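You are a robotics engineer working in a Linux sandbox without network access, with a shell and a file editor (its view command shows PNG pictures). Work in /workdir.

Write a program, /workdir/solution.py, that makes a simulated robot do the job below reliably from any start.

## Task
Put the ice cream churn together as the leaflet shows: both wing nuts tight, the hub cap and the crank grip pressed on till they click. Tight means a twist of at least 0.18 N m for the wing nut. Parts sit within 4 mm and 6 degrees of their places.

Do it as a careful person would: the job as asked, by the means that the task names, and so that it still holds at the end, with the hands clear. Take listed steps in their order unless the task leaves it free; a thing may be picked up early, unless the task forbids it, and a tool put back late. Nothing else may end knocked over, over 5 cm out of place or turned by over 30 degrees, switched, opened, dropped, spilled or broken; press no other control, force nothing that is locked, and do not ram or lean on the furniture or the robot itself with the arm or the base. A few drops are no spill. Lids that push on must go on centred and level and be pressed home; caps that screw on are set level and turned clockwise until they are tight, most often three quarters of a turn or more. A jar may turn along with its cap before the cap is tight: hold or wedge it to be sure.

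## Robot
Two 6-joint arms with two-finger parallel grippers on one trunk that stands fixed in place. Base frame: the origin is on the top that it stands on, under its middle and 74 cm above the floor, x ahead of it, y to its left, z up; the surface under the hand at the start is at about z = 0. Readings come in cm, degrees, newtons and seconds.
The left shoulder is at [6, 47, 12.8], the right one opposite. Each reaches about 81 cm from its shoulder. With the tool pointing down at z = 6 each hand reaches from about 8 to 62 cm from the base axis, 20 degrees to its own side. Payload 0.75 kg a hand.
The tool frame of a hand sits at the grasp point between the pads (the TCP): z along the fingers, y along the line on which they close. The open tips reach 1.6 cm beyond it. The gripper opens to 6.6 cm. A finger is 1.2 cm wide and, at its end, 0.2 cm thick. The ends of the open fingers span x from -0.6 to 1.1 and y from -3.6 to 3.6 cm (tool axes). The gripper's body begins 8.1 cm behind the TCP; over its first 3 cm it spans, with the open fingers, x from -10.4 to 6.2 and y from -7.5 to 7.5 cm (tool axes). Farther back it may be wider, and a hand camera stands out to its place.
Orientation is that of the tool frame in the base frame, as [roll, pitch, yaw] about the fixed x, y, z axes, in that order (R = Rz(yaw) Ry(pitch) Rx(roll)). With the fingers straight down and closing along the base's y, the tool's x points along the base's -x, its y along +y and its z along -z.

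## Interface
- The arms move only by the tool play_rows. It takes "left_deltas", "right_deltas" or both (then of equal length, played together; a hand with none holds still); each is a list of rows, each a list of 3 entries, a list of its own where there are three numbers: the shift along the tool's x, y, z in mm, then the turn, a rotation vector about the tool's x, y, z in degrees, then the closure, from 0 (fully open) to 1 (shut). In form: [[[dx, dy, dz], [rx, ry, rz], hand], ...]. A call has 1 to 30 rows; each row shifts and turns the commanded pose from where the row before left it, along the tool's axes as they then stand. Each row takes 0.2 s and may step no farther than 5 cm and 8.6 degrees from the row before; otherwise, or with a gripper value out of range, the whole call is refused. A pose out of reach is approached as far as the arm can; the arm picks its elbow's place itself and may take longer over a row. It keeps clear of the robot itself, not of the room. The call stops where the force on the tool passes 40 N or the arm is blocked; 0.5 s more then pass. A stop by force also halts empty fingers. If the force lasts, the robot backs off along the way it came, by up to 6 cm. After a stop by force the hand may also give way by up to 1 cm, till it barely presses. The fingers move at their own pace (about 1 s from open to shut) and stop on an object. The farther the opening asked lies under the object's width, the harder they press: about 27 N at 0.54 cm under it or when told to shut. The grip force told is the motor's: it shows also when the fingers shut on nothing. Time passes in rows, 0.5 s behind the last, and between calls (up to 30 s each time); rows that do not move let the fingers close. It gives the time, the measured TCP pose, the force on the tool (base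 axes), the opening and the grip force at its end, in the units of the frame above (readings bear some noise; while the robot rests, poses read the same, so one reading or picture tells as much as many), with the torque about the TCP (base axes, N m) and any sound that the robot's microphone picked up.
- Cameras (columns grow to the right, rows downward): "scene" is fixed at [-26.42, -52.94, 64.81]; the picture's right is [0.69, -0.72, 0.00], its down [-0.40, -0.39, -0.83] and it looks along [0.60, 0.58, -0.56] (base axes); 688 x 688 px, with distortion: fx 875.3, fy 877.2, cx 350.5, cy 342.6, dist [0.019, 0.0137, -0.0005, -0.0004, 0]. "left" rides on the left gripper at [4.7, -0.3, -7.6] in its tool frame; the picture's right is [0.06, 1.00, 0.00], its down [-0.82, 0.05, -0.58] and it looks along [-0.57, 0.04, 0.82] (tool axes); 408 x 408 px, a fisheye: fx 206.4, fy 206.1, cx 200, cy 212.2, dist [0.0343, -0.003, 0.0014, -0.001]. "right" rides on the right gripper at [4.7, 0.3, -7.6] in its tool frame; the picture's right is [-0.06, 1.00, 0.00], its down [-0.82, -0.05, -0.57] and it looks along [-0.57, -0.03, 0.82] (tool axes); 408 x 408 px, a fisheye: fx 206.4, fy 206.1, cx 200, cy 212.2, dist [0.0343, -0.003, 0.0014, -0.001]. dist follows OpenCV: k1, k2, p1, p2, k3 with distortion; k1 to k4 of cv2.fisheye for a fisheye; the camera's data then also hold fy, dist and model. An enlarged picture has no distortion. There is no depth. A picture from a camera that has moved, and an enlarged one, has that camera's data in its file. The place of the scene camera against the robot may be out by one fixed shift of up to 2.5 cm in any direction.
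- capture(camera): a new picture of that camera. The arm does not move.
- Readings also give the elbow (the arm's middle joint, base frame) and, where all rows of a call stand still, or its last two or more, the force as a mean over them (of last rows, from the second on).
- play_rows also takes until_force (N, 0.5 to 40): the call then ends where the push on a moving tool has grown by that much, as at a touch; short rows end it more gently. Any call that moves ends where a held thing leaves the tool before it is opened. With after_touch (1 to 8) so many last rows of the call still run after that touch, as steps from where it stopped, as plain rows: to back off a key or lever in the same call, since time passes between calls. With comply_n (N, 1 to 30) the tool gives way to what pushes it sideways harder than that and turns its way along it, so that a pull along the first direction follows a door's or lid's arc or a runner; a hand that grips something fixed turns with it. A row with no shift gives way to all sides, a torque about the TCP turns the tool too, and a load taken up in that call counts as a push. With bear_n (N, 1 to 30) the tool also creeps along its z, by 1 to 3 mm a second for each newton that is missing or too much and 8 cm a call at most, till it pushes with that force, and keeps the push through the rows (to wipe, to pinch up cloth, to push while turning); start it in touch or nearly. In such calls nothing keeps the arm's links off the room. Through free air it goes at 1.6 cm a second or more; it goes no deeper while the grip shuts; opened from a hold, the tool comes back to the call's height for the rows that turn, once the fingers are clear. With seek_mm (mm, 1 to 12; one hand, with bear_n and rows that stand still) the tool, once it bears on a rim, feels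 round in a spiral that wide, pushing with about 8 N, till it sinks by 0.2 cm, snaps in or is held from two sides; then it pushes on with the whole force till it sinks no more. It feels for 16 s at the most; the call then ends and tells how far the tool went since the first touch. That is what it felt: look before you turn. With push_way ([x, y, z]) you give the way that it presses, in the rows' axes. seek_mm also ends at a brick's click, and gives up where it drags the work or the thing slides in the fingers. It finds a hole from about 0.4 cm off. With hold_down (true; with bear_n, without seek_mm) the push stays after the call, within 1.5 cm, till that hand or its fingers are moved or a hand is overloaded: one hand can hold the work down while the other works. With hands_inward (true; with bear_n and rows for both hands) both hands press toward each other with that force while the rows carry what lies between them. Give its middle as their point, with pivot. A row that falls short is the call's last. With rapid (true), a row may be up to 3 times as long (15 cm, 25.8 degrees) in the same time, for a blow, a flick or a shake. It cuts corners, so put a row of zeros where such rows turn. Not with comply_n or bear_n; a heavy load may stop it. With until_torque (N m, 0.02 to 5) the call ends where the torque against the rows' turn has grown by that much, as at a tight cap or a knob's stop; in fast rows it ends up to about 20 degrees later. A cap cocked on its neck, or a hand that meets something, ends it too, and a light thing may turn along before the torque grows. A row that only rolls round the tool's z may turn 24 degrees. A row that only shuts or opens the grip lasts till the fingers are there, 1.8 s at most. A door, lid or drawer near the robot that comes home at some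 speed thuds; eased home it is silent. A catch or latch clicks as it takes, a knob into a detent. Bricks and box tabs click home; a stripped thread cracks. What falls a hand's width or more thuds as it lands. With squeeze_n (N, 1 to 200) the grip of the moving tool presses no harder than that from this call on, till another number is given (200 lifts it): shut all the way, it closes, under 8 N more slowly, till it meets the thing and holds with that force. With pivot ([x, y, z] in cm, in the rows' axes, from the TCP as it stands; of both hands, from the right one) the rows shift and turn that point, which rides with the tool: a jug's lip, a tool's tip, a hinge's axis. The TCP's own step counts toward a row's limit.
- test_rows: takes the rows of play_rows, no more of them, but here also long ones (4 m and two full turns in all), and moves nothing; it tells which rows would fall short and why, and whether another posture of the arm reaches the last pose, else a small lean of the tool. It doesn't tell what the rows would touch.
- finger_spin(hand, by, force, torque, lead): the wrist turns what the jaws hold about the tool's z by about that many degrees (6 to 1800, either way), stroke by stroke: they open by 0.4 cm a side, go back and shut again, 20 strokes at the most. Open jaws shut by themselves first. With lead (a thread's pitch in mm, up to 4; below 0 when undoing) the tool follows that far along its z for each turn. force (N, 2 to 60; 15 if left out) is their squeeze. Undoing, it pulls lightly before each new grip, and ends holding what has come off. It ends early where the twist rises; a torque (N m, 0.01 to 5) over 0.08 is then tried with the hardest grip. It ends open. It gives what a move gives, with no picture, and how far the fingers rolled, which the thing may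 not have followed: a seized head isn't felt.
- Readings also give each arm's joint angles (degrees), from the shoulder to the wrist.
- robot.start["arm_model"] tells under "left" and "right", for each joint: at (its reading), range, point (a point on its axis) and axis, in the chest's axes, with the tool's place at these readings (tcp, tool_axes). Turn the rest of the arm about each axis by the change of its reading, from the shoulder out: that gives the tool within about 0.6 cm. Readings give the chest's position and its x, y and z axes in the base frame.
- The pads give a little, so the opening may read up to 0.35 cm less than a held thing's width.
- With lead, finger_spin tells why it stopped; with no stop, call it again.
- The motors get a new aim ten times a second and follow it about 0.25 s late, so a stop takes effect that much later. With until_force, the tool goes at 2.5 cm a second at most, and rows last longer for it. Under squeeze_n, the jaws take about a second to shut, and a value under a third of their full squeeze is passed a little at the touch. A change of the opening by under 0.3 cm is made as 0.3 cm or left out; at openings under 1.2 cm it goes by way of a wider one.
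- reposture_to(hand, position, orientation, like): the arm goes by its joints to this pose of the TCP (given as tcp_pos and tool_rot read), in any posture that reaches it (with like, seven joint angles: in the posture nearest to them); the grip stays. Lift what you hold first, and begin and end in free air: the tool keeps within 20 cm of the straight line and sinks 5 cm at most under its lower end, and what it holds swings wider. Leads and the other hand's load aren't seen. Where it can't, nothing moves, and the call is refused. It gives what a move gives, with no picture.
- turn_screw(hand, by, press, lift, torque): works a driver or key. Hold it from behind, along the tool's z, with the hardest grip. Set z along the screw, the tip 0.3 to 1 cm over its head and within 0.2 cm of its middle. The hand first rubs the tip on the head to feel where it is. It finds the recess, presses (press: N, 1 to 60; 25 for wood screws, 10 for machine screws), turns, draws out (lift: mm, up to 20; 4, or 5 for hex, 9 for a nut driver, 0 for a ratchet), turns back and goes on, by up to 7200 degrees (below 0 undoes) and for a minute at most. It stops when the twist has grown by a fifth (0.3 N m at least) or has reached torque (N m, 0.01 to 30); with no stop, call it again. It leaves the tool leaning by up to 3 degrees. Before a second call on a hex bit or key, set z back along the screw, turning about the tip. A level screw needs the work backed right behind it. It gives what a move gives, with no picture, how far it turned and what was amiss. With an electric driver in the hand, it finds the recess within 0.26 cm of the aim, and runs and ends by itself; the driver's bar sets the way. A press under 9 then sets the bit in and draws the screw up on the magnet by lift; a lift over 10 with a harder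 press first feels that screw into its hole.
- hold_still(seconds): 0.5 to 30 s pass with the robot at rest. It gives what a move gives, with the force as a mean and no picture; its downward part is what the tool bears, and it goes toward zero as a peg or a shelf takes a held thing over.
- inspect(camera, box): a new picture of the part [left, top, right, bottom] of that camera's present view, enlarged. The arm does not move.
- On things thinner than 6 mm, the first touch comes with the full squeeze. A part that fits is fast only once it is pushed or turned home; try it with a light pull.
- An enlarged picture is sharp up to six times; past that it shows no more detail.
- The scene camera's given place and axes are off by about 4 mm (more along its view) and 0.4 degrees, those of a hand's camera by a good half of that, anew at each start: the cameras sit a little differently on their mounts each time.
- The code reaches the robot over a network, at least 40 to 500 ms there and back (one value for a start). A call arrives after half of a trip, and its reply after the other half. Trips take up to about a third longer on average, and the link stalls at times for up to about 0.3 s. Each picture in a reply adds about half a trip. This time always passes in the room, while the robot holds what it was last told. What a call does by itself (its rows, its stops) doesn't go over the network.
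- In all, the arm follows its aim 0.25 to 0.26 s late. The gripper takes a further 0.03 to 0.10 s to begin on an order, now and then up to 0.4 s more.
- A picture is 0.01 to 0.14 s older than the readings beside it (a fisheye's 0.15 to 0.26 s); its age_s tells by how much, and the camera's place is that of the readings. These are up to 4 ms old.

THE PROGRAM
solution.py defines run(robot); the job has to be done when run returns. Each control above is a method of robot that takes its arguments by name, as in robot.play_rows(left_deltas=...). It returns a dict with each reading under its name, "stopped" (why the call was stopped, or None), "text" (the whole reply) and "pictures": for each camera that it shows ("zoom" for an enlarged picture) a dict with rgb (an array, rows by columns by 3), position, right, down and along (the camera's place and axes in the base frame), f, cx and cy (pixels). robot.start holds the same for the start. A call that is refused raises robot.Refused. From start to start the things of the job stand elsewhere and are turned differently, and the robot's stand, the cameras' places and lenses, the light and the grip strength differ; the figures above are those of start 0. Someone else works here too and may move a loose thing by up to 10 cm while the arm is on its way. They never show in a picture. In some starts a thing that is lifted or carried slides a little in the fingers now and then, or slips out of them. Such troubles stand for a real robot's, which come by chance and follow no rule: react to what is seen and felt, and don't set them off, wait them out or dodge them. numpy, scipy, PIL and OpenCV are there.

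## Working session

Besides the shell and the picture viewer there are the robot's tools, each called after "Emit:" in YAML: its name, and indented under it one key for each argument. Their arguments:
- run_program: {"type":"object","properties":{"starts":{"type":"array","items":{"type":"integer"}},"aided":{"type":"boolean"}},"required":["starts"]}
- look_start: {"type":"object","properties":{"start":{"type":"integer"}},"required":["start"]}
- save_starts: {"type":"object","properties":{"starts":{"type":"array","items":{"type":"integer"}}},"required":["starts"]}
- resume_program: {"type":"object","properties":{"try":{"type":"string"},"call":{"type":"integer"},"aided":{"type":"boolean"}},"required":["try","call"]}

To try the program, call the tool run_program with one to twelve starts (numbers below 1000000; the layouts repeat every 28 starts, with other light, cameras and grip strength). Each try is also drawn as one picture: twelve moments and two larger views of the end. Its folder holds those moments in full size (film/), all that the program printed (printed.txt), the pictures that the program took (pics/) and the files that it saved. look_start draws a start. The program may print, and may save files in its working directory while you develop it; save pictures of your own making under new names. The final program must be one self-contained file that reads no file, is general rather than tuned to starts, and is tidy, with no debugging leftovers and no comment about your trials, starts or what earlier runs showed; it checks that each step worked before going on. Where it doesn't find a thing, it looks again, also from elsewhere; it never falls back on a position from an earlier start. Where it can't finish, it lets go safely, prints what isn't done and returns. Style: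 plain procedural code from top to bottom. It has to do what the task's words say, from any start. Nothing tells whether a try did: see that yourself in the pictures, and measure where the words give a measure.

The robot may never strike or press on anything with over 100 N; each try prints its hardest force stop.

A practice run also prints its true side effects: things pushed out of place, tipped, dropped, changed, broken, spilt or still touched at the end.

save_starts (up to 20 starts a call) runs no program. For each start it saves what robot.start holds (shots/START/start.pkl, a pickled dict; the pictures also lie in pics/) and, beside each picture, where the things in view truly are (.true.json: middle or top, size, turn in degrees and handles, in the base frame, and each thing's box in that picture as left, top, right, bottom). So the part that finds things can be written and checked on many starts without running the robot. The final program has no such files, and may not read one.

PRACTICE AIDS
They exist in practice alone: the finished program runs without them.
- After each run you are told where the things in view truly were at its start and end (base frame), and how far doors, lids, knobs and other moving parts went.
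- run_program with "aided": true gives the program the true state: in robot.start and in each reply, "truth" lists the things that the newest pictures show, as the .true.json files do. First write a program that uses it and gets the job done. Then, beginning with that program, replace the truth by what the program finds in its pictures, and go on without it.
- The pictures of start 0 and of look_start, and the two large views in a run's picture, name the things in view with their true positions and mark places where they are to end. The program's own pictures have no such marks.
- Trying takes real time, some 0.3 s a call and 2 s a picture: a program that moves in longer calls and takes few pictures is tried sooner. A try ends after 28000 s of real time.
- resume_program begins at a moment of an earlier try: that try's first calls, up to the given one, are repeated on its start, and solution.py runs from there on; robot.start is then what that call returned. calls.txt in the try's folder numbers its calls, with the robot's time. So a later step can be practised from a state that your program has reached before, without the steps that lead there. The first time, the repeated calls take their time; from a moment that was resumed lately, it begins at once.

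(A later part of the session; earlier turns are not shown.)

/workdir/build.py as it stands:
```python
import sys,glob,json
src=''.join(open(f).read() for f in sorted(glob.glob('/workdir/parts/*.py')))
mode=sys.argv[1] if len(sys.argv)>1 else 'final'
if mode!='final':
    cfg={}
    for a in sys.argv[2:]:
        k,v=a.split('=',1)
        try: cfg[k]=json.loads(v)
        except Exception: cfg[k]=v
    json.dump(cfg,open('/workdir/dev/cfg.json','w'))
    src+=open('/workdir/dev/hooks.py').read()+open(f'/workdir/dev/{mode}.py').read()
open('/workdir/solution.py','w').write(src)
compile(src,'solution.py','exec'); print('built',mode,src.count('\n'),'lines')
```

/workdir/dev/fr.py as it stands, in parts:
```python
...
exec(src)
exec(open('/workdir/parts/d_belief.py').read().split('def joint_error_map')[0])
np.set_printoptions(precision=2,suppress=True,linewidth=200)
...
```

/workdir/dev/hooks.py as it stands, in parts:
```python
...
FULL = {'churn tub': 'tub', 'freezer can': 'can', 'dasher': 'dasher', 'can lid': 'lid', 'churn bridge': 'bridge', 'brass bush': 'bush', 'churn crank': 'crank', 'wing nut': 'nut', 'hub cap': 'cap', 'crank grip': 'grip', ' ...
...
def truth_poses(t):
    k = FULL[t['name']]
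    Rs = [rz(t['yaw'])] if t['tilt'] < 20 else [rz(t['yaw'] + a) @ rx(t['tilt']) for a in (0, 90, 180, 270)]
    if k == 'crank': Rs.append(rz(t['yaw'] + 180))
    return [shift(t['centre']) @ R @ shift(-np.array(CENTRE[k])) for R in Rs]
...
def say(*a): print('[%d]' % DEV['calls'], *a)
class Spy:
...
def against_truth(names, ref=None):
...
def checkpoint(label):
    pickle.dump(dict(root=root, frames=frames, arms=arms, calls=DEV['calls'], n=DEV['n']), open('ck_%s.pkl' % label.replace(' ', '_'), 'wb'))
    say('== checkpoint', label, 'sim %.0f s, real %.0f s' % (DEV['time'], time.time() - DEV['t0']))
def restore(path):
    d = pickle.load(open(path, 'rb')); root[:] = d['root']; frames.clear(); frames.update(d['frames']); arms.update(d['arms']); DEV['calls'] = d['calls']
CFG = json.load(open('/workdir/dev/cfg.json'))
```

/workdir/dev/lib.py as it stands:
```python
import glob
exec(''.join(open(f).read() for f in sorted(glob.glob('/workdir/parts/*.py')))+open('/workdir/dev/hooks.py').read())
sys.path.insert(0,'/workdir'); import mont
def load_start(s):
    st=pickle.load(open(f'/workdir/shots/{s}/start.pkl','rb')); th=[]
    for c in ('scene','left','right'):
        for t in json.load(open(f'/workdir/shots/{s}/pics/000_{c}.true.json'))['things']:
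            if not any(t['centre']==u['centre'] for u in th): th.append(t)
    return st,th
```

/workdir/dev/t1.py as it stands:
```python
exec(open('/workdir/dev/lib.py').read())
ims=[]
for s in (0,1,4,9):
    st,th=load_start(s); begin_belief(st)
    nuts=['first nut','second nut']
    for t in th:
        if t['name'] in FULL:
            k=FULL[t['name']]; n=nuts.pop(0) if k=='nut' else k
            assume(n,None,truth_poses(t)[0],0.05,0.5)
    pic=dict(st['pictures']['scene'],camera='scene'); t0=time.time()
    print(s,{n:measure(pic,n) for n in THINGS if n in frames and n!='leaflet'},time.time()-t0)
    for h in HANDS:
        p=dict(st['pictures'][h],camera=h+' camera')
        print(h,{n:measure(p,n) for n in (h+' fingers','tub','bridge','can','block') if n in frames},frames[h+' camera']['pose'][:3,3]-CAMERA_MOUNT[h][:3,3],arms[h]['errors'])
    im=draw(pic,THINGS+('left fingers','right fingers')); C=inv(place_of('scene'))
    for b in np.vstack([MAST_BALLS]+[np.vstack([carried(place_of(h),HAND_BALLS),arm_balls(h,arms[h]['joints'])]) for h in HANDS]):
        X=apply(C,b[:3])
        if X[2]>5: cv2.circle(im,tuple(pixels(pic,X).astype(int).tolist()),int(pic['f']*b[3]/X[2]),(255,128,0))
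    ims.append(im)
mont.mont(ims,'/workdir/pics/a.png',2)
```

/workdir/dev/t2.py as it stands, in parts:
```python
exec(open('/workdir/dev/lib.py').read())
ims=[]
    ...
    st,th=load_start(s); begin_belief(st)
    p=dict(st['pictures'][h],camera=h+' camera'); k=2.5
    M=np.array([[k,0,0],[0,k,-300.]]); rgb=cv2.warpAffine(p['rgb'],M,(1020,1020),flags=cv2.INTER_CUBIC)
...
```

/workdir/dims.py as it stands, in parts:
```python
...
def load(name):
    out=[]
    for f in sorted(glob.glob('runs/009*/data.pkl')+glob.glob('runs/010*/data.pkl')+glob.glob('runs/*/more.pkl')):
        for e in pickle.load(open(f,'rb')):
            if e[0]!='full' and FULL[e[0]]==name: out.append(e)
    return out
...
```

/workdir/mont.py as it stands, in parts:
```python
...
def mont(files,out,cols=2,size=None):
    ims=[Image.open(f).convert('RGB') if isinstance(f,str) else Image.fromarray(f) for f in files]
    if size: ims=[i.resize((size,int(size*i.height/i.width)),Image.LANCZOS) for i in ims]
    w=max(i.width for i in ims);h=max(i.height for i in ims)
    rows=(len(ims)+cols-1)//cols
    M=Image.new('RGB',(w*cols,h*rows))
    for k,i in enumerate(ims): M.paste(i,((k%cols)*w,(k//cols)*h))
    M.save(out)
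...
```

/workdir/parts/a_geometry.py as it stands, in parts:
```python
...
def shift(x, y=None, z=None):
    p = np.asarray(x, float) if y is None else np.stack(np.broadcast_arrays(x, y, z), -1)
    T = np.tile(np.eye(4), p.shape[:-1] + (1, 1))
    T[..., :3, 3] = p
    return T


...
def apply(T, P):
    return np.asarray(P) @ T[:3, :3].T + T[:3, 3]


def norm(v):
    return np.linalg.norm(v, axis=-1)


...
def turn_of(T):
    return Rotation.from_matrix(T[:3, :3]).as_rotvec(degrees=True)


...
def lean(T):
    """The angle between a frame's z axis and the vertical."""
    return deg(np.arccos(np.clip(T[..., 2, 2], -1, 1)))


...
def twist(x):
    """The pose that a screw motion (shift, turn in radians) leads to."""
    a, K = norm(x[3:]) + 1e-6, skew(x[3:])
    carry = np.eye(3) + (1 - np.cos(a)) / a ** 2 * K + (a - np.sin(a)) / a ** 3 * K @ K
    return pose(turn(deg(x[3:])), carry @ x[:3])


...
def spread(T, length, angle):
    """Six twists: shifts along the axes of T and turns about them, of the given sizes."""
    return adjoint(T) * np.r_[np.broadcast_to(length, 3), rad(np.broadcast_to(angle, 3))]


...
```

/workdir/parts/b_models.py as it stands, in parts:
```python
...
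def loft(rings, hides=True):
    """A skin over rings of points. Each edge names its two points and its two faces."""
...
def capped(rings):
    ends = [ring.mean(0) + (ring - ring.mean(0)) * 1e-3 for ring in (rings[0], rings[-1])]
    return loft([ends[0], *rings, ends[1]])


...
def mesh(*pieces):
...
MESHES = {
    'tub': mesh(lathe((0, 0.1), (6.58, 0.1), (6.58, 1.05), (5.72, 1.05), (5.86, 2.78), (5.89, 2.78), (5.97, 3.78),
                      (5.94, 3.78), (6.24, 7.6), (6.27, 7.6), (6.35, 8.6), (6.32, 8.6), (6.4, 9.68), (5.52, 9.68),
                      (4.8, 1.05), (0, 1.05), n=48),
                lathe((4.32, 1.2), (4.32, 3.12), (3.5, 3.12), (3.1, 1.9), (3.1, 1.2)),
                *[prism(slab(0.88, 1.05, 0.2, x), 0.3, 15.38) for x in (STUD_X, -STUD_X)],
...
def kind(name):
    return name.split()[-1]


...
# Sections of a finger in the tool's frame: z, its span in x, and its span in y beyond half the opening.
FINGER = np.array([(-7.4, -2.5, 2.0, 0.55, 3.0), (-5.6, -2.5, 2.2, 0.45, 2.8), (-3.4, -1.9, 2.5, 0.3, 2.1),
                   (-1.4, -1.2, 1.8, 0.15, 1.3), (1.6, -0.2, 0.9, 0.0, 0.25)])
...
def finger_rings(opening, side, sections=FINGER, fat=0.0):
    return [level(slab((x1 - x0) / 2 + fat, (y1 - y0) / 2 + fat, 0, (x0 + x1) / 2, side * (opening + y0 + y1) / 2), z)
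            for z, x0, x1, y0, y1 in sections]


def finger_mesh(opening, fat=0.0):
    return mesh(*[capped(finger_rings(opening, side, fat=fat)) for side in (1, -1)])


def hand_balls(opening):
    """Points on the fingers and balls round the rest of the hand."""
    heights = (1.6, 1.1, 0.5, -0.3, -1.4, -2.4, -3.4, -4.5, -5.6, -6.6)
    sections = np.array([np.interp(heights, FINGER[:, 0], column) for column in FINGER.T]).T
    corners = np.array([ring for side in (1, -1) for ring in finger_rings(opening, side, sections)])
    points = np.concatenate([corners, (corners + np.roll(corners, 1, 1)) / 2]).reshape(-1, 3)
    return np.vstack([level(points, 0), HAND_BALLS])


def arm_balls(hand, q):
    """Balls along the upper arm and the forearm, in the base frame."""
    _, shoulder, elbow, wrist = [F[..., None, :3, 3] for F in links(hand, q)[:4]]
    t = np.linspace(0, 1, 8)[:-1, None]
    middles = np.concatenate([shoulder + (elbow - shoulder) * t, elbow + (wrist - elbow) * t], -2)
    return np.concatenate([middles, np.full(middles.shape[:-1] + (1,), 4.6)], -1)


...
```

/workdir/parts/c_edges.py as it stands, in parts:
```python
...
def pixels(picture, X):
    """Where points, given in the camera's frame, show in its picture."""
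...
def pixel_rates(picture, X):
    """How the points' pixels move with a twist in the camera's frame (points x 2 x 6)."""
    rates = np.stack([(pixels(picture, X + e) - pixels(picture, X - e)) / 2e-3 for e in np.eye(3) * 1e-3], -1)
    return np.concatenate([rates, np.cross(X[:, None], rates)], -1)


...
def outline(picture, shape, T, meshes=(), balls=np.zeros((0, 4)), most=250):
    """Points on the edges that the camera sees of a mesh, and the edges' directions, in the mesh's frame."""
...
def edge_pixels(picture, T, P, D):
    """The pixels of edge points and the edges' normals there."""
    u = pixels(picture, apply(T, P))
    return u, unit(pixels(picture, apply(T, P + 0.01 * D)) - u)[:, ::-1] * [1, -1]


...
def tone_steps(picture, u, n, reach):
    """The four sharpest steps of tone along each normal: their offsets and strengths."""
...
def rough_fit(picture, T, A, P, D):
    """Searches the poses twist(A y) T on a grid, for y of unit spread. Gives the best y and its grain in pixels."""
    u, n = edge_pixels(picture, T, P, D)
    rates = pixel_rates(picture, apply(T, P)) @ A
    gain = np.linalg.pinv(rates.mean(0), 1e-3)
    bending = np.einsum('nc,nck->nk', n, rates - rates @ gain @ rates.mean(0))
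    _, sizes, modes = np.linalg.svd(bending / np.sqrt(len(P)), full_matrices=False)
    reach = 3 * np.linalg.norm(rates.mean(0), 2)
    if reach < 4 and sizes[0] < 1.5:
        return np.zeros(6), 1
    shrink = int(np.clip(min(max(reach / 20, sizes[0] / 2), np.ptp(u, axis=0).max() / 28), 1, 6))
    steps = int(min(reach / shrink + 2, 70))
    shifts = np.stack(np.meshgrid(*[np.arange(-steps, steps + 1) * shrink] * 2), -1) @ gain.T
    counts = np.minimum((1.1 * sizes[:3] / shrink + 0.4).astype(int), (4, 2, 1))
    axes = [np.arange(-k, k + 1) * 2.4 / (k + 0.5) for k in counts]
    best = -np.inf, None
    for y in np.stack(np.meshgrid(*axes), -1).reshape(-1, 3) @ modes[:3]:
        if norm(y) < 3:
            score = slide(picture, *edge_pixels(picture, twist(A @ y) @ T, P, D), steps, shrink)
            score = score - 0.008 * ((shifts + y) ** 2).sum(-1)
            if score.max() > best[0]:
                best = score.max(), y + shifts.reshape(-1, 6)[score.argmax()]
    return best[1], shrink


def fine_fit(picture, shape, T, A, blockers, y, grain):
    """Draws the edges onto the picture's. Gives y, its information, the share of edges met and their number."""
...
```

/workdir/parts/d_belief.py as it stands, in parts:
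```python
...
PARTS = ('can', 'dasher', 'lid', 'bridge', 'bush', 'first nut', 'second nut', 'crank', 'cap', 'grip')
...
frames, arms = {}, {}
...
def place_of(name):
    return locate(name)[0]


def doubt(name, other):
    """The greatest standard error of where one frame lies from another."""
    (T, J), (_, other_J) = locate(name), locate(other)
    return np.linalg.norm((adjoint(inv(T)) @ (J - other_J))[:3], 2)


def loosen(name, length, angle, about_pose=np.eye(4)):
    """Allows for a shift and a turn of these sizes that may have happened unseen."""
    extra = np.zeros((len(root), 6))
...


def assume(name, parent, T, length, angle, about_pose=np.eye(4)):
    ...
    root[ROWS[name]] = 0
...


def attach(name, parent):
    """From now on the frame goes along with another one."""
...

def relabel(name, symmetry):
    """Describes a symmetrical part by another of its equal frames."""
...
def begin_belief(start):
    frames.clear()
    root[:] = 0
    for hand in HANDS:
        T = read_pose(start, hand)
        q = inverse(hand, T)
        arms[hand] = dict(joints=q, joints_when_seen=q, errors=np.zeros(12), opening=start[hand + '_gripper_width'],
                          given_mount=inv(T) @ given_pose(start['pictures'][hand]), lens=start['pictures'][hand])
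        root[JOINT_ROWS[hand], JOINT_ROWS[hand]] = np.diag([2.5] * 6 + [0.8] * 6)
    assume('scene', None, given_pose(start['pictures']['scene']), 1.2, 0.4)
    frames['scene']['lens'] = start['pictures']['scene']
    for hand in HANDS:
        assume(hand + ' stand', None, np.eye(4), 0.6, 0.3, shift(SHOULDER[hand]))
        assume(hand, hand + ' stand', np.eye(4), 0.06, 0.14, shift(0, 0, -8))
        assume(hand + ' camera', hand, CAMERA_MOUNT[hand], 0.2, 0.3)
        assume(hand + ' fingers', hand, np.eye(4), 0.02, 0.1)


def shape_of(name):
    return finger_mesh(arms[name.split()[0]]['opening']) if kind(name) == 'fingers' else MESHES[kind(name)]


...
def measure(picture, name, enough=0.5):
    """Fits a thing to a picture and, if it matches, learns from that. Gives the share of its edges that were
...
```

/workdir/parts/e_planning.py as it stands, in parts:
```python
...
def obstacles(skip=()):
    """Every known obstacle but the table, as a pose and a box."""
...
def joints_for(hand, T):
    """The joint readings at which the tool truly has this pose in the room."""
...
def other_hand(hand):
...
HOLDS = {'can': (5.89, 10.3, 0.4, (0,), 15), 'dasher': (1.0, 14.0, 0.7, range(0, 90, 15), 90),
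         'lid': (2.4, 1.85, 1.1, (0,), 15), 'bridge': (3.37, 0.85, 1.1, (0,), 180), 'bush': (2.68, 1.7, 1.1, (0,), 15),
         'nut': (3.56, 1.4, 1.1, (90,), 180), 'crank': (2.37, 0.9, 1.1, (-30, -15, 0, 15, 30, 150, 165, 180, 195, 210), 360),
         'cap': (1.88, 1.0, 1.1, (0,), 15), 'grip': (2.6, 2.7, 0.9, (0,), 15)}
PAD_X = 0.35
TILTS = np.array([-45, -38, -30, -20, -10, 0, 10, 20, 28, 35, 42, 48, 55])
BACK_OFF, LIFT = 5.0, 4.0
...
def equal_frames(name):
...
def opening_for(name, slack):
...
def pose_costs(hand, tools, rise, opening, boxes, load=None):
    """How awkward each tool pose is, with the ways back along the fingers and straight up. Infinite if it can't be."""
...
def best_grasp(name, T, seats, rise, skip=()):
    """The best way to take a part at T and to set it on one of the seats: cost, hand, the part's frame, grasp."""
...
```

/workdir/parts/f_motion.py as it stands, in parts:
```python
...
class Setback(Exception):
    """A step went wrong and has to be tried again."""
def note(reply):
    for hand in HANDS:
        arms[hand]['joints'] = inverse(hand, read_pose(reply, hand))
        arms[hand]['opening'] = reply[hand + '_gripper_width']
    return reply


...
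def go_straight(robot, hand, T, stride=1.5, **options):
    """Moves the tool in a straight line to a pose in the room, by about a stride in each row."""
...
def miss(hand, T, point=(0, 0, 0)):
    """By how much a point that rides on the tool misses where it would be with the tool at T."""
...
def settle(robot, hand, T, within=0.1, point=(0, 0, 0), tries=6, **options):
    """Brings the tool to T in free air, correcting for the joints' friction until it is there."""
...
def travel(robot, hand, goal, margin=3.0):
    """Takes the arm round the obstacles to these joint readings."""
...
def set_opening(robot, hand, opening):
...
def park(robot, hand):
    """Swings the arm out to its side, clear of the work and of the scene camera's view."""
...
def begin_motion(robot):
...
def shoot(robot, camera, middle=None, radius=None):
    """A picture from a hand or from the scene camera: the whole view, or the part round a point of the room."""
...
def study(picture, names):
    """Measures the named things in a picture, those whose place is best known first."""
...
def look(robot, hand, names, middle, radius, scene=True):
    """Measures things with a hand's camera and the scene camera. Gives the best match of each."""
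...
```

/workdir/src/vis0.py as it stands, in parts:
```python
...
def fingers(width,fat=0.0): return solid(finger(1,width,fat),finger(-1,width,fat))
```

View /workdir/pics/a.png

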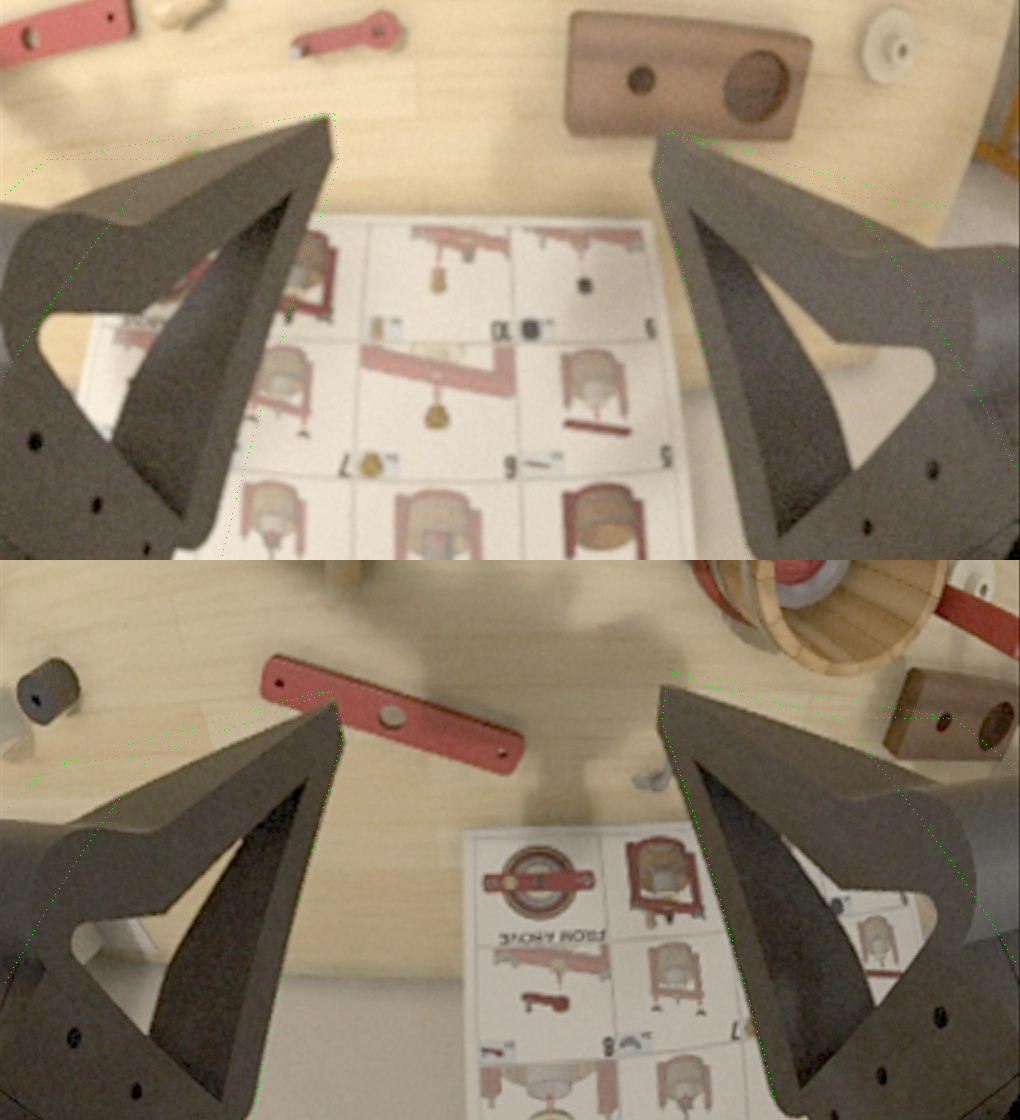

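```bash
cd /workdir; cat > dev/t3.py <<'EOF'
exec(open('/workdir/dev/lib.py').read())
from scipy.optimize import least_squares
S0=np.array([(-3.2,-1.7,2.2,0.25,1.5),(-1.4,-1.2,1.75,0.15,1.0),(1.6,-0.1,0.9,0.0,0.25)])
def tips(S,w):
    out=[]
    for side in (1,-1):
        R=finger_rings(w,side,S); out.append(loft([*R,R[-1].mean(0)+(R[-1]-R[-1].mean(0))*1e-3]))
    return mesh(*out)
data=[]
for s in range(28):
    st,_=load_start(s)
    for h in HANDS: data.append(dict(pic=dict(st['pictures'][h]),w=st[h+'_gripper_width'],h=h,key=(s,h)))
for s in (0,9):
    for e in pickle.load(open(f'/workdir/runs/011_start{s}/cal.pkl','rb'))[1]:
        if e[0]=='grip' and e[2]['left_gripper_width']<1: data.append(dict(pic=dict(e[3]),w=e[2]['left_gripper_width'],h='left',key=(s,'left'))); print('shut',data[-1]['w'])
free=[(i,j) for i in range(3) for j in range(1,5) if (i,j) not in((2,3),)]
S=S0.copy(); Y={d['key']:None for d in data}
for rnd in range(7):
    H=np.eye(len(free))/0.3**2; g=np.array([S0[f]-S[f] for f in free])/0.3**2; sc=[]
    for d in data:
        shape=tips(S,d['w']); T=inv(CAMERA_MOUNT[d['h']]); pic=d['pic']; A=spread(np.eye(4),0.2,0.3)
        shut=d['w']<1
        if shut: T=twist(A@Y[d['key']])@T; A=A*0.05
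        P,D=outline(pic,shape,T)
        y,info,score,n=fine_fit(pic,shape,T,A,(),*(rough_fit(pic,T,A,P,D) if not shut else (np.zeros(6),3)))
        if not shut: Y[d['key']]=y
        sc.append(score); T=twist(A@y)@T; d['T']=T
        P,D=outline(pic,shape,T); u,n=edge_pixels(pic,T,P,D); w=[5,4,3,2,1.5,1,1][rnd]
        off,stg=tone_steps(pic,u,n,int(2.5*w)+1); pulls=stg**2*np.exp(-.5*(off/w)**2); gap=(pulls*off).sum(1)/(pulls.sum(1)+1e-12); met=pulls.sum(1)/(pulls.sum(1)+.15)
        R=np.einsum('nc,nck->nk',n,pixel_rates(pic,apply(T,P))); Jx=R@A; a=R[:,:3]@T[:3,:3]
        xs=np.array([np.interp(P[:,2],S[:,0],S[:,j]) for j in range(1,5)]); yy=np.abs(P[:,1])-d['w']/2
        fx=np.clip((P[:,0]-xs[0])/(xs[1]-xs[0]),0,1); fy=np.clip((yy-xs[2])/(xs[3]-xs[2]),0,1); sg=np.sign(P[:,1])
        Jd=np.array([np.interp(P[:,2],S[:,0],np.eye(3)[i])*[a[:,0]*(1-fx),a[:,0]*fx,a[:,1]*sg*(1-fy),a[:,1]*sg*fy][j-1] for i,j in free]).T
        k=met/(3+w*w)*(10 if shut else 1); Ai=inv(np.eye(6)+Jx.T*k@Jx); Bm=Jd.T*k@Jx
        H+=Jd.T*k@Jd-Bm@Ai@Bm.T; g+=Jd.T@(k*gap)-Bm@Ai@(Jx.T@(k*gap)-y)
    for f,v in zip(free,np.linalg.solve(H,g)): S[f]+=v
    print(S.round(2).tolist(),np.mean(sc),np.min(sc),sc[-2:])
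ys=np.array(list(Y.values())); print('y mean',ys[0::2].mean(0),ys[1::2].mean(0),'sd',ys.std(0))
ims=[]
for d in (data[0],data[9],data[-2],data[-1]):
    p=d['pic']; k=2.5; rgb=cv2.warpAffine(p['rgb'],np.array([[k,0,-150],[0,k,-300.]]),(700,700),flags=cv2.INTER_CUBIC)
    p=dict(p,rgb=(255*(rgb/255.)**0.5).astype(np.uint8),f=p['f']*k,fy=p['fy']*k,cx=p['cx']*k-150,cy=p['cy']*k-300)
    for x,y in np.round(pixels(p,apply(d['T'],outline(p,tips(S,d['w']),d['T'],most=900)[0]))).astype(int): p['rgb'][y,x]=(0,255,0)
    ims.append(p['rgb'][:420])
mont.mont(ims,'/workdir/pics/a.png',2)
EOF
python dev/t3.py
```

```text
shut 0.0
shut 0.0
[[-3.2, -1.5, 2.19, 0.29, 1.56], [-1.4, -0.91, 1.79, 0.16, 0.85], [1.6, 0.08, 0.97, 0.0, -0.01]] 0.49642653495205014 0.2755481885880287 [np.float64(0.2755481885880287), np.float64(0.38325983080987697)]
[[-3.2, -1.45, 2.11, 0.33, 1.9], [-1.4, -0.79, 1.85, 0.15, 0.76], [1.6, 0.07, 1.06, 0.0, -0.03]] 0.6167812840743089 0.422030078437931 [np.float64(0.422030078437931), np.float64(0.5317207205156429)]
[[-3.2, -1.47, 2.0, 0.36, 2.27], [-1.4, -0.77, 1.85, 0.15, 0.85], [1.6, 0.06, 1.1, 0.0, -0.02]] 0.6745051976632311 0.539430374315306 [np.float64(0.539430374315306), np.float64(0.6050287366496903)]
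[[-3.2, -1.48, 2.0, 0.38, 2.24], [-1.4, -0.76, 1.78, 0.16, 1.07], [1.6, 0.06, 1.12, 0.0, -0.02]] 0.7218447965538937 0.6331723475923133 [np.float64(0.6331723475923133), np.float64(0.6937690841822409)]
[[-3.2, -1.52, 2.0, 0.38, 2.2], [-1.4, -0.82, 1.68, 0.18, 1.32], [1.6, 0.04, 1.1, 0.0, -0.02]] 0.7678535184873982 0.6909198438971016 [np.float64(0.6909198438971016), np.float64(0.7313091746772238)]
[[-3.2, -1.54, 1.98, 0.38, 2.18], [-1.4, -0.84, 1.64, 0.18, 1.35], [1.6, 0.02, 1.07, 0.0, -0.01]] 0.7927285641169266 0.7123925153265015 [np.float64(0.7123925153265015), np.float64(0.7371043563876719)]
[[-3.2, -1.56, 1.95, 0.38, 2.18], [-1.4, -0.87, 1.61, 0.18, 1.35], [1.6, -0.01, 1.04, 0.0, -0.01]] 0.7933563979904651 0.7213957772362823 [np.float64(0.7213957772362823), np.float64(0.7509001941994277)]
y mean [-0.17  0.46 -0.01 -0.1  -0.1  -0.04] [ 0.06  0.69  0.49 -0.21 -0.12 -0.36] sd [0.67 0.67 1.45 0.27 0.26 0.44]
```

View /workdir/pics/a.png

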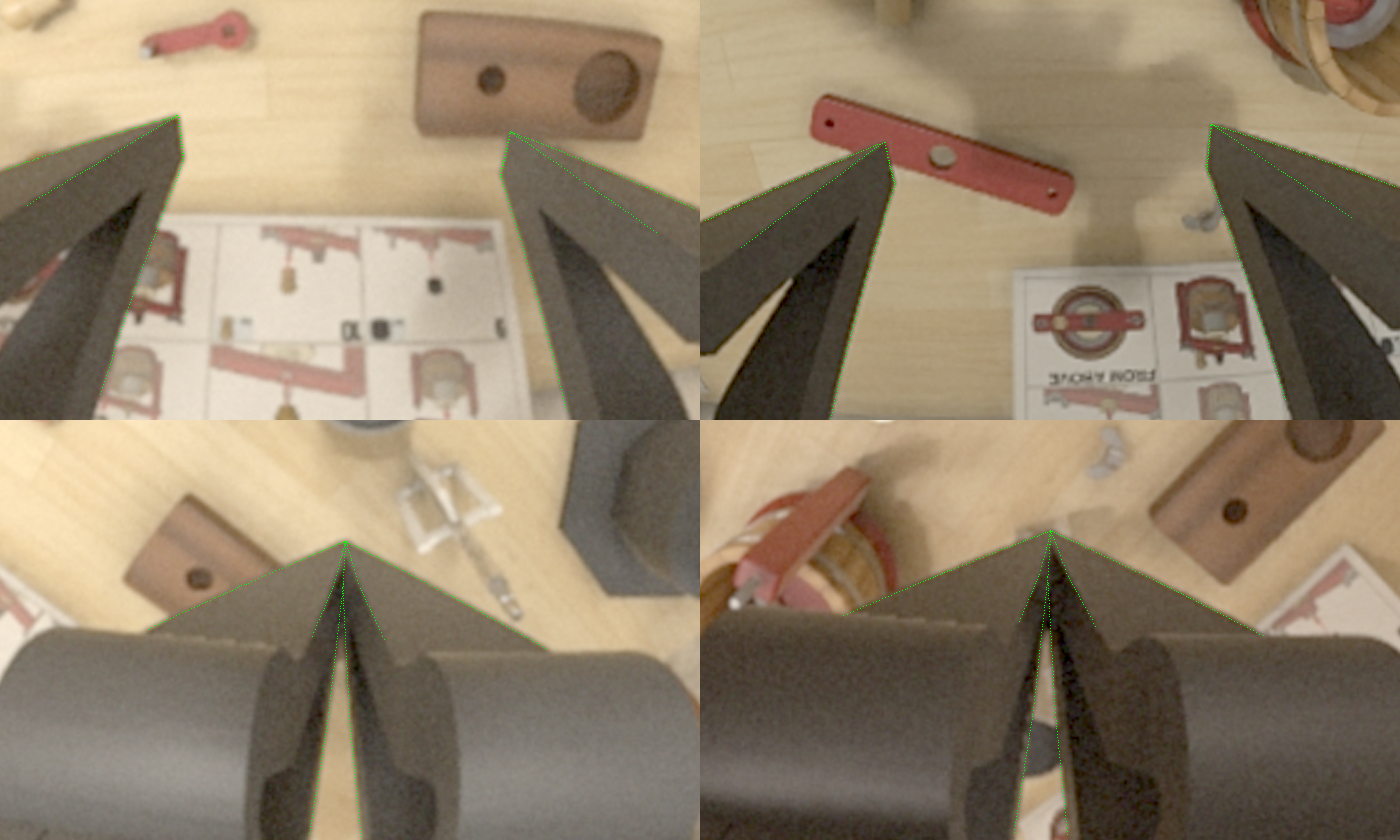

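```bash
cd /workdir; python - <<'EOF'
p='parts/b_models.py'; s=open(p).read()
a=s.index("FINGER = np.array"); b=s.index("CAMERA_MOUNT")
s=s[:a]+'''FINGER = np.array([(-7.4, -2.5, 2.0, 0.55, 3.2), (-5.4, -2.4, 2.6, 0.45, 3.5), (-4.1, -2.0, 2.9, 0.4, 3.5),
                   (-3.2, -1.56, 1.95, 0.38, 2.18), (-1.4, -0.87, 1.61, 0.18, 1.35), (1.6, 0.0, 1.04, 0.0, 0.02)])
# Balls (x, y, z, radius) that cover the rail, the camera, its unused twin mount and the wrist; and the mast.
HAND_BALLS = np.array([(x, y, -9.4, 2.0) for x in (-1.2, 1.2) for y in np.linspace(-6, 6, 7)]
                      + [(5.1, 0, -8.6, 1.6), (3.4, 0, -10.2, 1.6), (-9.2, 1, -11.2, 3.3), (-9.2, -1, -11.2, 3.3),
                         (-5, 0, -12, 2.5), (0, 0, -12.8, 3.6), (0, 0, -16.5, 3.9), (0, 0, -20, 4.6)])
MAST_BALLS = np.array([(-0.22 * z, 0, z, 5.3 if z < 8 else 2.8) for z in np.arange(1.0, 70, 3)])
'''+s[b:]
s=s.replace('''def hand_balls(opening):''','''def fingertip_mesh(opening):
    return mesh(*[loft(finger_rings(opening, side, FINGER[-3:])) for side in (1, -1)],
                *[capped(finger_rings(opening, side, FINGER[[-1, -1]] + [[-0.02, 0, 0, 0, 0], [0] * 5])) for side in (1, -1)])


def hand_balls(opening):''')
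s=s.replace('''    t = np.linspace(0, 1, 8)[:-1, None]
    middles = np.concatenate([shoulder + (elbow - shoulder) * t, elbow + (wrist - elbow) * t], -2)
    return np.concatenate([middles, np.full(middles.shape[:-1] + (1,), 4.6)], -1)''','''    t = np.linspace(0, 1, 8)[:-1, None]
    middles = np.concatenate([shoulder + (elbow - shoulder) * t, elbow + (wrist - elbow) * t], -2)
    radii = np.array([5, 4.5, 4.5, 5, 5.5, 6.5, 7, 6.5, 5, 4.3, 4.3, 4, 3.7, 3.7])[:, None]
    return np.concatenate([middles, np.broadcast_to(radii, middles.shape[:-1] + (1,))], -1)''')
open(p,'w').write(s)
p='parts/d_belief.py'; s=open(p).read()
s=s.replace("return finger_mesh(arms[name.split()[0]]['opening'])","return fingertip_mesh(arms[name.split()[0]]['opening'])")
s=s.replace("CAMERA_MOUNT[hand], 0.2, 0.3)","CAMERA_MOUNT[hand], 0.25, 0.3)")
open(p,'w').write(s)
p='parts/e_planning.py'; s=open(p).read()
s=s.replace("PAD_X = 0.35","PAD_X = 0.4")
open(p,'w').write(s)
EOF
cat > parts/h_skills.py <<'EOF'


# ---------------------------------------------------------------- taking and setting down

def middle_of(name):
    return apply(place_of(name), MESHES[kind(name)]['middle'])


def landmarks(name):
    """Things near a part that help to place the cameras."""
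    return [other for other in ('tub', 'block', 'bridge', 'crank')
            if other in frames and other != name and frames[other]['parent'] not in HANDS]


def take(robot, name, hand, same, grasp):
    """Grips a part, lifts it and measures how it sits in the fingers."""
    relabel(name, same)
    width, height = HOLDS[kind(name)][:2]
    park(robot, other_hand(hand))
    set_opening(robot, hand, opening_for(name, 2.2))
    travel(robot, hand, joints_for(hand, place_of(name) @ grasp @ shift(0, 0, -BACK_OFF - 1))[0])
    for back in (BACK_OFF, 2.5):
        settle(robot, hand, place_of(name) @ grasp @ shift(0, 0, -back), 0.4)
        seen = look(robot, hand, [name, *landmarks(name)], apply(place_of(name), (0, 0, height)), 3.5, back > 3)
        if seen[name] < 0.5:
            raise Setback('the %s is not where it was' % name)
    settle(robot, hand, place_of(name) @ grasp, 0.1)
    reply = set_opening(robot, hand, 0)
    if not width - 0.6 < arms[hand]['opening'] < width + 0.3:
        raise Setback('the fingers missed the %s' % name)
    attach(name, hand)
    anchor = apply(frames[name]['pose'], (0, 0, height))
    assume(name, hand, shift(0, -anchor[1], 0) @ frames[name]['pose'], (0.2, 0.04, 0.2), (2, 4, 3), inv(frames[name]['pose']) @ shift(anchor))
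    go_straight(robot, hand, shift(0, 0, LIFT) @ place_of(hand), 1.0)
    look(robot, hand, [name], middle_of(name), MESHES[kind(name)]['radius'] + 0.5)


def choose_seat(hand, name, seats, rise, skip):
    tools = seats @ inv(frames[name]['pose'])
    costs = pose_costs(hand, tools, rise, opening_for(name, 1.0), obstacles([name, *skip]))
    costs = costs + np.abs(joints_for(hand, tools)[0] - arms[hand]['joints'])[:, 5] / 400
    if not np.isfinite(costs.min()):
        raise Setback('the %s cannot be set down as it is held' % name)
    return costs.argmin()


def let_go(robot, hand, name, parent):
    attach(name, parent)
    loosen(name, 0.15, 1.5)
    set_opening(robot, hand, opening_for(name, 1.2))
    go_straight(robot, hand, place_of(hand) @ shift(0, 0, -BACK_OFF), 1.0)
EOF
cat > dev/common.py <<'EOF'
def aided_find(robot):
    for h in HANDS:
        study(dict(robot.start['pictures'][h], camera=h + ' camera'), [h + ' fingers'])
    for h in HANDS:
        C = shift(SHOULDER[h] * (1, 1, 0)) @ rz(83 if h == 'left' else -83)
    th = list(robot.start['truth'])
    for t in json.load(open('/workdir/dev/layouts.json'))[str(int(os.getcwd().split('start')[-1].split('_')[0]) % 28)]:
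        if not any(t['name'] == u['name'] and norm(np.array(t['centre']) - u['centre']) < 3 for u in th): th.append(t)
    nuts = ['first nut', 'second nut']; cand = {}
    for t in th:
        if t['name'] in FULL:
            k = FULL[t['name']]; n = nuts.pop(0) if k == 'nut' else k
            cand[n] = truth_poses(t); rest(n, cand[n][0], 0.1, 1)
    pics = [dict(robot.start['pictures']['scene'], camera='scene')] + [dict(robot.start['pictures'][h], camera=h + ' camera') for h in HANDS]
    for p in pics: study(p, ['tub', 'block', 'leaflet'])
    for h in HANDS: park(robot, h)
    study(shoot(robot, 'scene'), ['tub', 'block', 'leaflet', 'bridge'])
    for n, Ts in cand.items():
        if len(Ts) > 1:
            pic = shoot(robot, 'scene', middle_of(n), 5); sc = []
            for T in Ts:
                frames[n]['pose'] = T; sc.append((measure(pic, n, 2) or 0) if pic else 0)
                if pic:
                    V = inv(place_of('scene')) @ T; P, D = outline(pic, shape_of(n), V); A = spread(V, 0.15, 2)
                    sc[-1] = fine_fit(pic, shape_of(n), V, A, (), *rough_fit(pic, V, A, P, D))[2]
            say(n, 'hyp', np.array(sc)); rest(n, Ts[int(np.argmax(sc))], 0.15, 2)
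def rest(name, T, length, angle):
    M = inv(T) @ shift(apply(T, MESHES[kind(name)]['middle']))
    assume(name, None, T, (length, length, 0.03), (0.3, 0.3, angle) if lean(T) < 20 else (2, 2, angle), M)
EOF
python - <<'EOF'
exec(open('/workdir/dev/lib.py').read())
import re
L={}
for s in range(28):
    st,th=load_start(s); L[s]=th
    names=[FULL.get(t['name']) for t in th]
    print(s,[k for k in list(FULL.values())+['nut'] if names.count(k)<(2 if k=='nut' else 1)],end='; ')
json.dump(L,open('/workdir/dev/layouts.json','w'))
EOF
python dev/t1.py | grep fingers | cut -c1-250
```

```text
0 []; 1 []; 2 ['leaflet']; 3 []; 4 []; 5 ['leaflet']; 6 []; 7 ['leaflet']; 8 []; 9 []; 10 []; 11 ['block', 'leaflet']; 12 ['leaflet']; 13 ['leaflet']; 14 []; 15 []; 16 []; 17 []; 18 ['leaflet']; 19 []; 20 ['leaflet']; 21 []; 22 []; 23 []; 24 []; 25 []; 26 []; 27 ['leaflet']; left {'left fingers': np.float64(0.7619538208475751), 'tub': np.float64(0.7146168535396414), 'bridge': np.float64(0.7781638674840133), 'can': np.float64(0.534728531543229), 'block': np.float64(0.7198005934575403)} [ 0.15  0.12 -0.11] [ 0.41  1.01 -0.
right {'right fingers': np.float64(0.7919929374687038), 'tub': np.float64(0.7395427349171318), 'bridge': np.float64(0.8148666970054189), 'can': None, 'block': np.float64(0.7791583440303583)} [ 0.15  0.02 -0.03] [-0.25 -0.47  0.23  2.11 -0.87 -1.48  0
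left {'left fingers': np.float64(0.78620637052096), 'tub': np.float64(0.7449888831698563), 'bridge': np.float64(0.6591457331433934), 'can': np.float64(0.5449837953461957), 'block': np.float64(0.7222195039026883)} [ 0.41  0.11 -0.55] [-1.3   0.24 -0.1
right {'right fingers': np.float64(0.8028315447102106), 'tub': np.float64(0.741508831896646), 'bridge': np.float64(0.6047280311099434), 'can': None, 'block': np.float64(0.7806564450200559)} [0.21 0.01 0.24] [ 0.69 -0.03  0.01 -1.3  -0.24 -3.44  0.   
left {'left fingers': np.float64(0.7866972339165585), 'tub': np.float64(0.7789573814896193), 'bridge': np.float64(0.6601608534905965), 'can': None, 'block': np.float64(0.6137880035464034)} [ 0.12 -0.03 -0.24] [ 0.3  -0.7   0.13 -2.53 -1.4  -0.68  0. 
right {'right fingers': np.float64(0.7853988143411119), 'tub': np.float64(0.7560634874424881), 'bridge': np.float64(0.713712099749951), 'can': None, 'block': np.float64(0.6132301591327404)} [ 0.41  0.02 -0.17] [ 0.77 -0.61  0.21  0.9  -2.09 -2.13  0.
left {'left fingers': np.float64(0.7948533325829987), 'tub': np.float64(0.7779495175158163), 'bridge': np.float64(0.7460202179014502), 'can': np.float64(0.5249661575694187), 'block': np.float64(0.6402757791145791)} [-0.11  0.06  0.04] [-0.23  0.07 -0
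right {'right fingers': np.float64(0.8075735035849334), 'tub': None, 'bridge': np.float64(0.7530904057592209), 'can': np.float64(0.4599990108671106), 'block': None} [ 0.24 -0.07 -0.21] [-0.99  0.76 -1.06 -1.14  1.06 -0.47  0.    0.04 -0.1   0.   -0. 
```

```bash
cd /workdir; python - <<'EOF'
p='parts/b_models.py'; s=open(p).read()
a=s.index("FINGER = np.array"); b=s.index("# Balls (x")
s=s[:a]+'''FINGER = np.array([(-7.4, -2.6, 1.9, 0.55, 3.2), (-5.4, -2.5, 2.5, 0.45, 3.5), (-4.1, -2.1, 2.8, 0.4, 3.5),
                   (-3.2, -1.65, 1.86, 0.38, 2.18), (-1.4, -0.98, 1.5, 0.18, 1.35), (1.6, -0.14, 0.9, 0.0, 0.02)])
'''+s[b:]
open(p,'w').write(s)
p='parts/d_belief.py'; s=open(p).read()
s=s.replace("CAMERA_MOUNT[hand], 0.25, 0.3)","CAMERA_MOUNT[hand], (0.17, 0.17, 0.3), 0.3)")
open(p,'w').write(s)
p='parts/e_planning.py'; s=open(p).read()
s=s.replace("PAD_X = 0.4","PAD_X = 0.35")
open(p,'w').write(s)
p='build.py'; s=open(p).read()
s=s.replace("+open(f'/workdir/dev/{mode}.py').read()","+open('/workdir/dev/common.py').read()+open(f'/workdir/dev/{mode}.py').read()")
open(p,'w').write(s)
EOF
cat >> dev/common.py <<'EOF'
def run(robot):
    sys.stdout = open('log.txt', 'w', buffering=1)
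    robot = Spy(robot)
    try:
        if CFG.get('resume'):
            restore(CFG['resume'])
        else:
            begin_belief(robot.start); begin_motion(robot)
        main(robot)
    except Exception:
        traceback.print_exc(file=sys.stdout)
    checkpoint('end')
EOF
cat > dev/x1.py <<'EOF'
SEAT={'can':(1.2,10.4),'dasher':(1.6,13.6),'lid':(12.2,20.3),'bridge':(15.4,20.3),'bush':(15.5,20.3)}
def xplace(robot,name):
    z0,z1=SEAT[name]; rise=z1-z0+1.5; skip={'can':[], 'dasher':[], 'lid':['dasher'],'bridge':['dasher'],'bush':['dasher']}[name]
    local=equal_frames(name)@shift(0,0,z0)
    t=time.time(); cost,hand,same,grasp=best_grasp(name,place_of(name),place_of('tub')@local,rise,skip)
    say(name,'cost',cost,hand,'tilt',180-lean(grasp),grasp[2,0],'plan s',time.time()-t)
    take(robot,name,hand,same,grasp)
    say('in hand vs plan',(frames[name]['pose']@grasp)[:3,3],turn_of(frames[name]['pose']@grasp),'open',arms[hand]['opening'])
    checkpoint(name+' taken')
    k=choose_seat(hand,name,place_of('tub')@local,rise,skip)
    goal=lambda z:place_of('tub')@shift(0,0,z-z0)@local[k]@inv(frames[name]['pose'])
    travel(robot,hand,joints_for(hand,goal(z1+1.5))[0])
    done=[n for n in PARTS if frames[n]['parent']=='tub']
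    for z in (z1+1.0,z1):
        settle(robot,hand,goal(z),0.1,frames[name]['pose'][:3,3])
        look(robot,hand,['tub',*done,name],apply(place_of('tub'),(0,0,z1)),5)
        say('rel',(inv(place_of('tub'))@place_of(name))[:3,3],turn_of(inv(place_of('tub')@local[k])@place_of(name)),'doubt',doubt(name,'tub'))
        against_truth([name],'tub')
    settle(robot,hand,goal(z1),0.05,frames[name]['pose'][:3,3])
    z=z1
    while z>z0-1.2:
        z-=0.4 if z>z1-1.5 or z<z0+2 else 1.0
        r=go_straight(robot,hand,goal(z),0.5)
        e=miss(hand,goal(z),frames[name]['pose'][:3,3])
        say('  z %.2f'%z,'miss',e,'F',r[hand+'_ft_force'])
        if e[2]>0.6: break
    look(robot,hand,['tub',*done,name],middle_of(name),5); against_truth([name],'tub')
    say('rel',(inv(place_of('tub'))@place_of(name))[:3,3])
    go_straight(robot,hand,goal(z+e[2]))
    let_go(robot,hand,name,'tub')
    look(robot,hand,['tub',*done,name],middle_of(name),5); against_truth([name,*done],'tub')
    say('rel',(inv(place_of('tub'))@place_of(name))[:3,3],lean(place_of(name)))
    checkpoint(name)
def main(robot):
    if not CFG.get('resume'): aided_find(robot); checkpoint('found')
    for n in CFG['parts']: xplace(robot,n)
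EOF
python build.py x1 'parts=["can"]'
```

```text
built x1 1205 lines
```

Emit:
run_program:
  starts: [0]
  aided: true

```text
start 0: the program ran to its end; ended at 66 s after 60 calls; force stops 0; side effects: none; picture: runs/014_start0/film.png
truly, at the start (base frame, cm): churn tub middle [18.2, 3.6, 8.8], turned -101.0 degrees; freezer can middle [18.9, 22.7, 5.8], turned 106.0 degrees; dasher middle [21.3, 32.6, 9.0], turned 75.0 degrees; can lid middle [32.7, 47.0, 1.2], turned 127.0 degrees; churn bridge middle [30.9, -17.5, 0.6], turned -90.0 degrees; brass bush middle [42.4, -5.4, 1.1], turned 62.0 degrees; churn crank middle [34.3, 7.0, 1.4], turned -81.0 degrees; wing nut middle [10.4, -13.3, 0.8], turned 101.0 degrees; wing nut middle [29.9, -31.1, 0.8], turned -150.0 degrees; hub cap middle [46.0, -20.8, 0.9], turned 79.0 degrees; crank grip middle [30.8, -3.4, 1.2], turned 109.0 degrees; dasher block middle [36.8, 29.5, 1.2], turned -90.0 degrees; ice cream churn leaflet middle [56.8, 7.0, 13.3], turned -93.0 degrees; pump collar middle [32.8, -49.0, 1.7], turned -90.0 degrees
truly, at the end (base frame, cm): churn tub middle [18.2, 3.6, 8.8], turned -101.0 degrees; freezer can middle [19.3, 2.8, 8.2], turned 101.0 degrees; dasher middle [21.3, 32.6, 9.0], turned 75.0 degrees; can lid middle [32.7, 47.0, 1.2], turned 127.0 degrees; churn bridge middle [30.9, -17.5, 0.6], turned -90.0 degrees; brass bush middle [42.4, -5.4, 1.1], turned 62.0 degrees; churn crank middle [34.3, 7.0, 1.4], turned -81.0 degrees; wing nut middle [10.4, -13.3, 0.8], turned 101.0 degrees; wing nut middle [29.9, -31.1, 0.8], turned -150.0 degrees; crank grip middle [30.8, -3.4, 1.2], turned 109.0 degrees; pump stand middle [27.3, -75.0, 1.5], turned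 -90.0 degrees; dosing cup middle [23.3, -56.0, 2.6], turned -90.0 degrees; square pump jar middle [34.8, -58.0, 5.3], turned -84.0 degrees; pump barrel middle [34.8, -89.0, 6.1], turned -90.0 degrees; dasher block middle [36.8, 29.5, 1.2], turned -90.0 degrees; pump collar middle [32.8, -49.0, 1.7], turned -90.0 degrees
```

```bash
cd /workdir; cat $(ls -d runs/* | tail -1)/log.txt | cut -c1-260
```

```text
[0]   pic 1 left camera f206 left fingers 0.76
[0]   pic 2 right camera f206 right fingers 0.79
[0]   pic 3 scene f875 leaflet 0.79 tub 0.75 block 0.77
[0]   pic 4 left camera f206 leaflet 0.77 tub 0.56 block 0.59
[0]   pic 5 right camera f206 leaflet 0.80 tub 0.73 block 0.77
[3]   pic 6 scene f875 leaflet 0.80 tub 0.75 block 0.76 bridge 0.83
[4] crank hyp [0.71 0.29]
[5] first nut hyp [0.72 0.09 0.17 0.13]
[6] second nut hyp [0.09 0.09 0.09 0.1 ]
[7] grip hyp [0.14 0.24 0.13 0.68]
[7] == checkpoint found sim 13 s, real 17 s
[7] can cost 2.370279948636229 left tilt 10.000000000000028 -0.17364817766693028 plan s 0.8303627967834473
[13]   pic 7 left camera f206 tub 0.66 block 0.68 bridge 0.68 can 0.68 crank 0.67
[13]   pic 8 left camera f709 tub 0.30 can 0.73
[13]   pic 9 scene f5249 block 0.77 can 0.71
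[16]   pic 10 left camera f206 tub 0.69 block 0.68 can 0.71 bridge 0.67 crank 0.62
[16]   pic 11 left camera f587 tub 0.58 can 0.73
[24]   pic 12 left camera f206 can 0.71
[24]   pic 13 left camera f261 can 0.75
[24]   pic 14 scene f4027 can 0.73
[24] in hand vs plan [ 0.1  0.  -0. ] [-0.39  0.2   0.62] open 5.85
[24] == checkpoint can taken sim 34 s, real 36 s
[31]   pic 15 left camera f206 can 0.30 tub 0.30
[31]   pic 16 left camera f589 can 0.44 tub 0.18
[31]   pic 17 scene f4464 tub 0.58 can 0.13
[31] rel [ 0.22 -0.08 11.35] [-0.13 -0.09 -0.17] doubt 0.21503651866487922
[31]    truth can [16.4, 3.5, 16.5] yaw 100.0 tilt 1 | belief-truth [ 1.75 -0.15  0.65] yaw -86 tilt 0.6
[35]   pic 18 left camera f206 can 0.30 tub 0.30
[35]   pic 19 left camera f570 can 0.44 tub 0.20
[35]   pic 20 scene f4469 tub 0.59 can 0.16
[35] rel [ 0.21  0.01 10.54] [-0.17 -0.2  -0.2 ] doubt 0.21366425284908727
[35]    truth can [16.5, 3.5, 15.6] yaw 100.0 tilt 1 | belief-truth [ 1.74 -0.15  0.74] yaw -86 tilt 0.7
[42]   z 10.00 miss [-0.02 -0.02 -0.23] F [-0.4, -2.5, 0.0]
[43]   z 9.60 miss [-0.   -0.01 -0.14] F [0.0, -2.9, 0.7]
[44]   z 9.20 miss [-0.01  0.03 -0.11] F [0.3, -0.5, -0.3]
[45]   z 8.80 miss [-0.02  0.05 -0.09] F [-0.7, 0.0, 0.8]
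[46]   z 7.80 miss [ 0.01  0.05 -0.16] F [0.2, -0.4, 0.6]
[47]   z 6.80 miss [-0.04  0.17 -0.08] F [0.2, 0.2, 0.0]
[48]   z 5.80 miss [-0.06  0.14 -0.18] F [0.2, -1.5, 0.4]
[49]   z 4.80 miss [-0.1   0.15 -0.11] F [-0.8, -1.5, 0.6]
[50]   z 3.80 miss [-0.08  0.18  0.08] F [1.0, 1.6, 6.2]
[51]   z 2.80 miss [ 0.14 -0.43  1.08] F [0.9, 1.5, 14.8]
[54]   pic 21 left camera f206 can 0.42 tub 0.30
[54]   pic 22 left camera f420 can 0.53 tub 0.14
[54]   pic 23 scene f4497 tub 0.57 can 0.21
[54]    truth can [16.5, 3.5, 9.1] yaw 100.0 tilt 3 | belief-truth [ 1.74 -0.35  0.66] yaw -87 tilt 0.8
[54] rel [0.54 0.19 3.96]
[60]   pic 24 left camera f206 tub 0.27 can 0.29
[60]   pic 25 left camera f585 tub 0.21 can 0.19
[60]   pic 26 scene f4505 tub 0.56 can 0.20
[60]    truth can [19.3, 2.8, 8.2] yaw 101.0 tilt 30 | belief-truth [-1.09  0.8   1.42] yaw -86 tilt 0.7
[60] rel [-0.01  0.01  3.82] 0.6964425499005295
[60] == checkpoint can sim 66 s, real 76 s
[60] == checkpoint end sim 66 s, real 76 s
```

```bash
cd /workdir; cat > dev/m.py <<'EOF'
import sys,glob; sys.path.insert(0,'/workdir'); import mont
run=sorted(glob.glob('/workdir/runs/'+sys.argv[1]+'*'))[-1] if sys.argv[1]!='-' else sorted(glob.glob('/workdir/runs/*'))[-1]
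fs=[f'{run}/looks/{int(a):03d}.jpg' for a in sys.argv[4:]]
mont.mont(fs,'/workdir/pics/a.png',int(sys.argv[2]),int(sys.argv[3]))
EOF
python dev/m.py - 3 460 4 7 10 12 15 17
```

```text
(no output)
```

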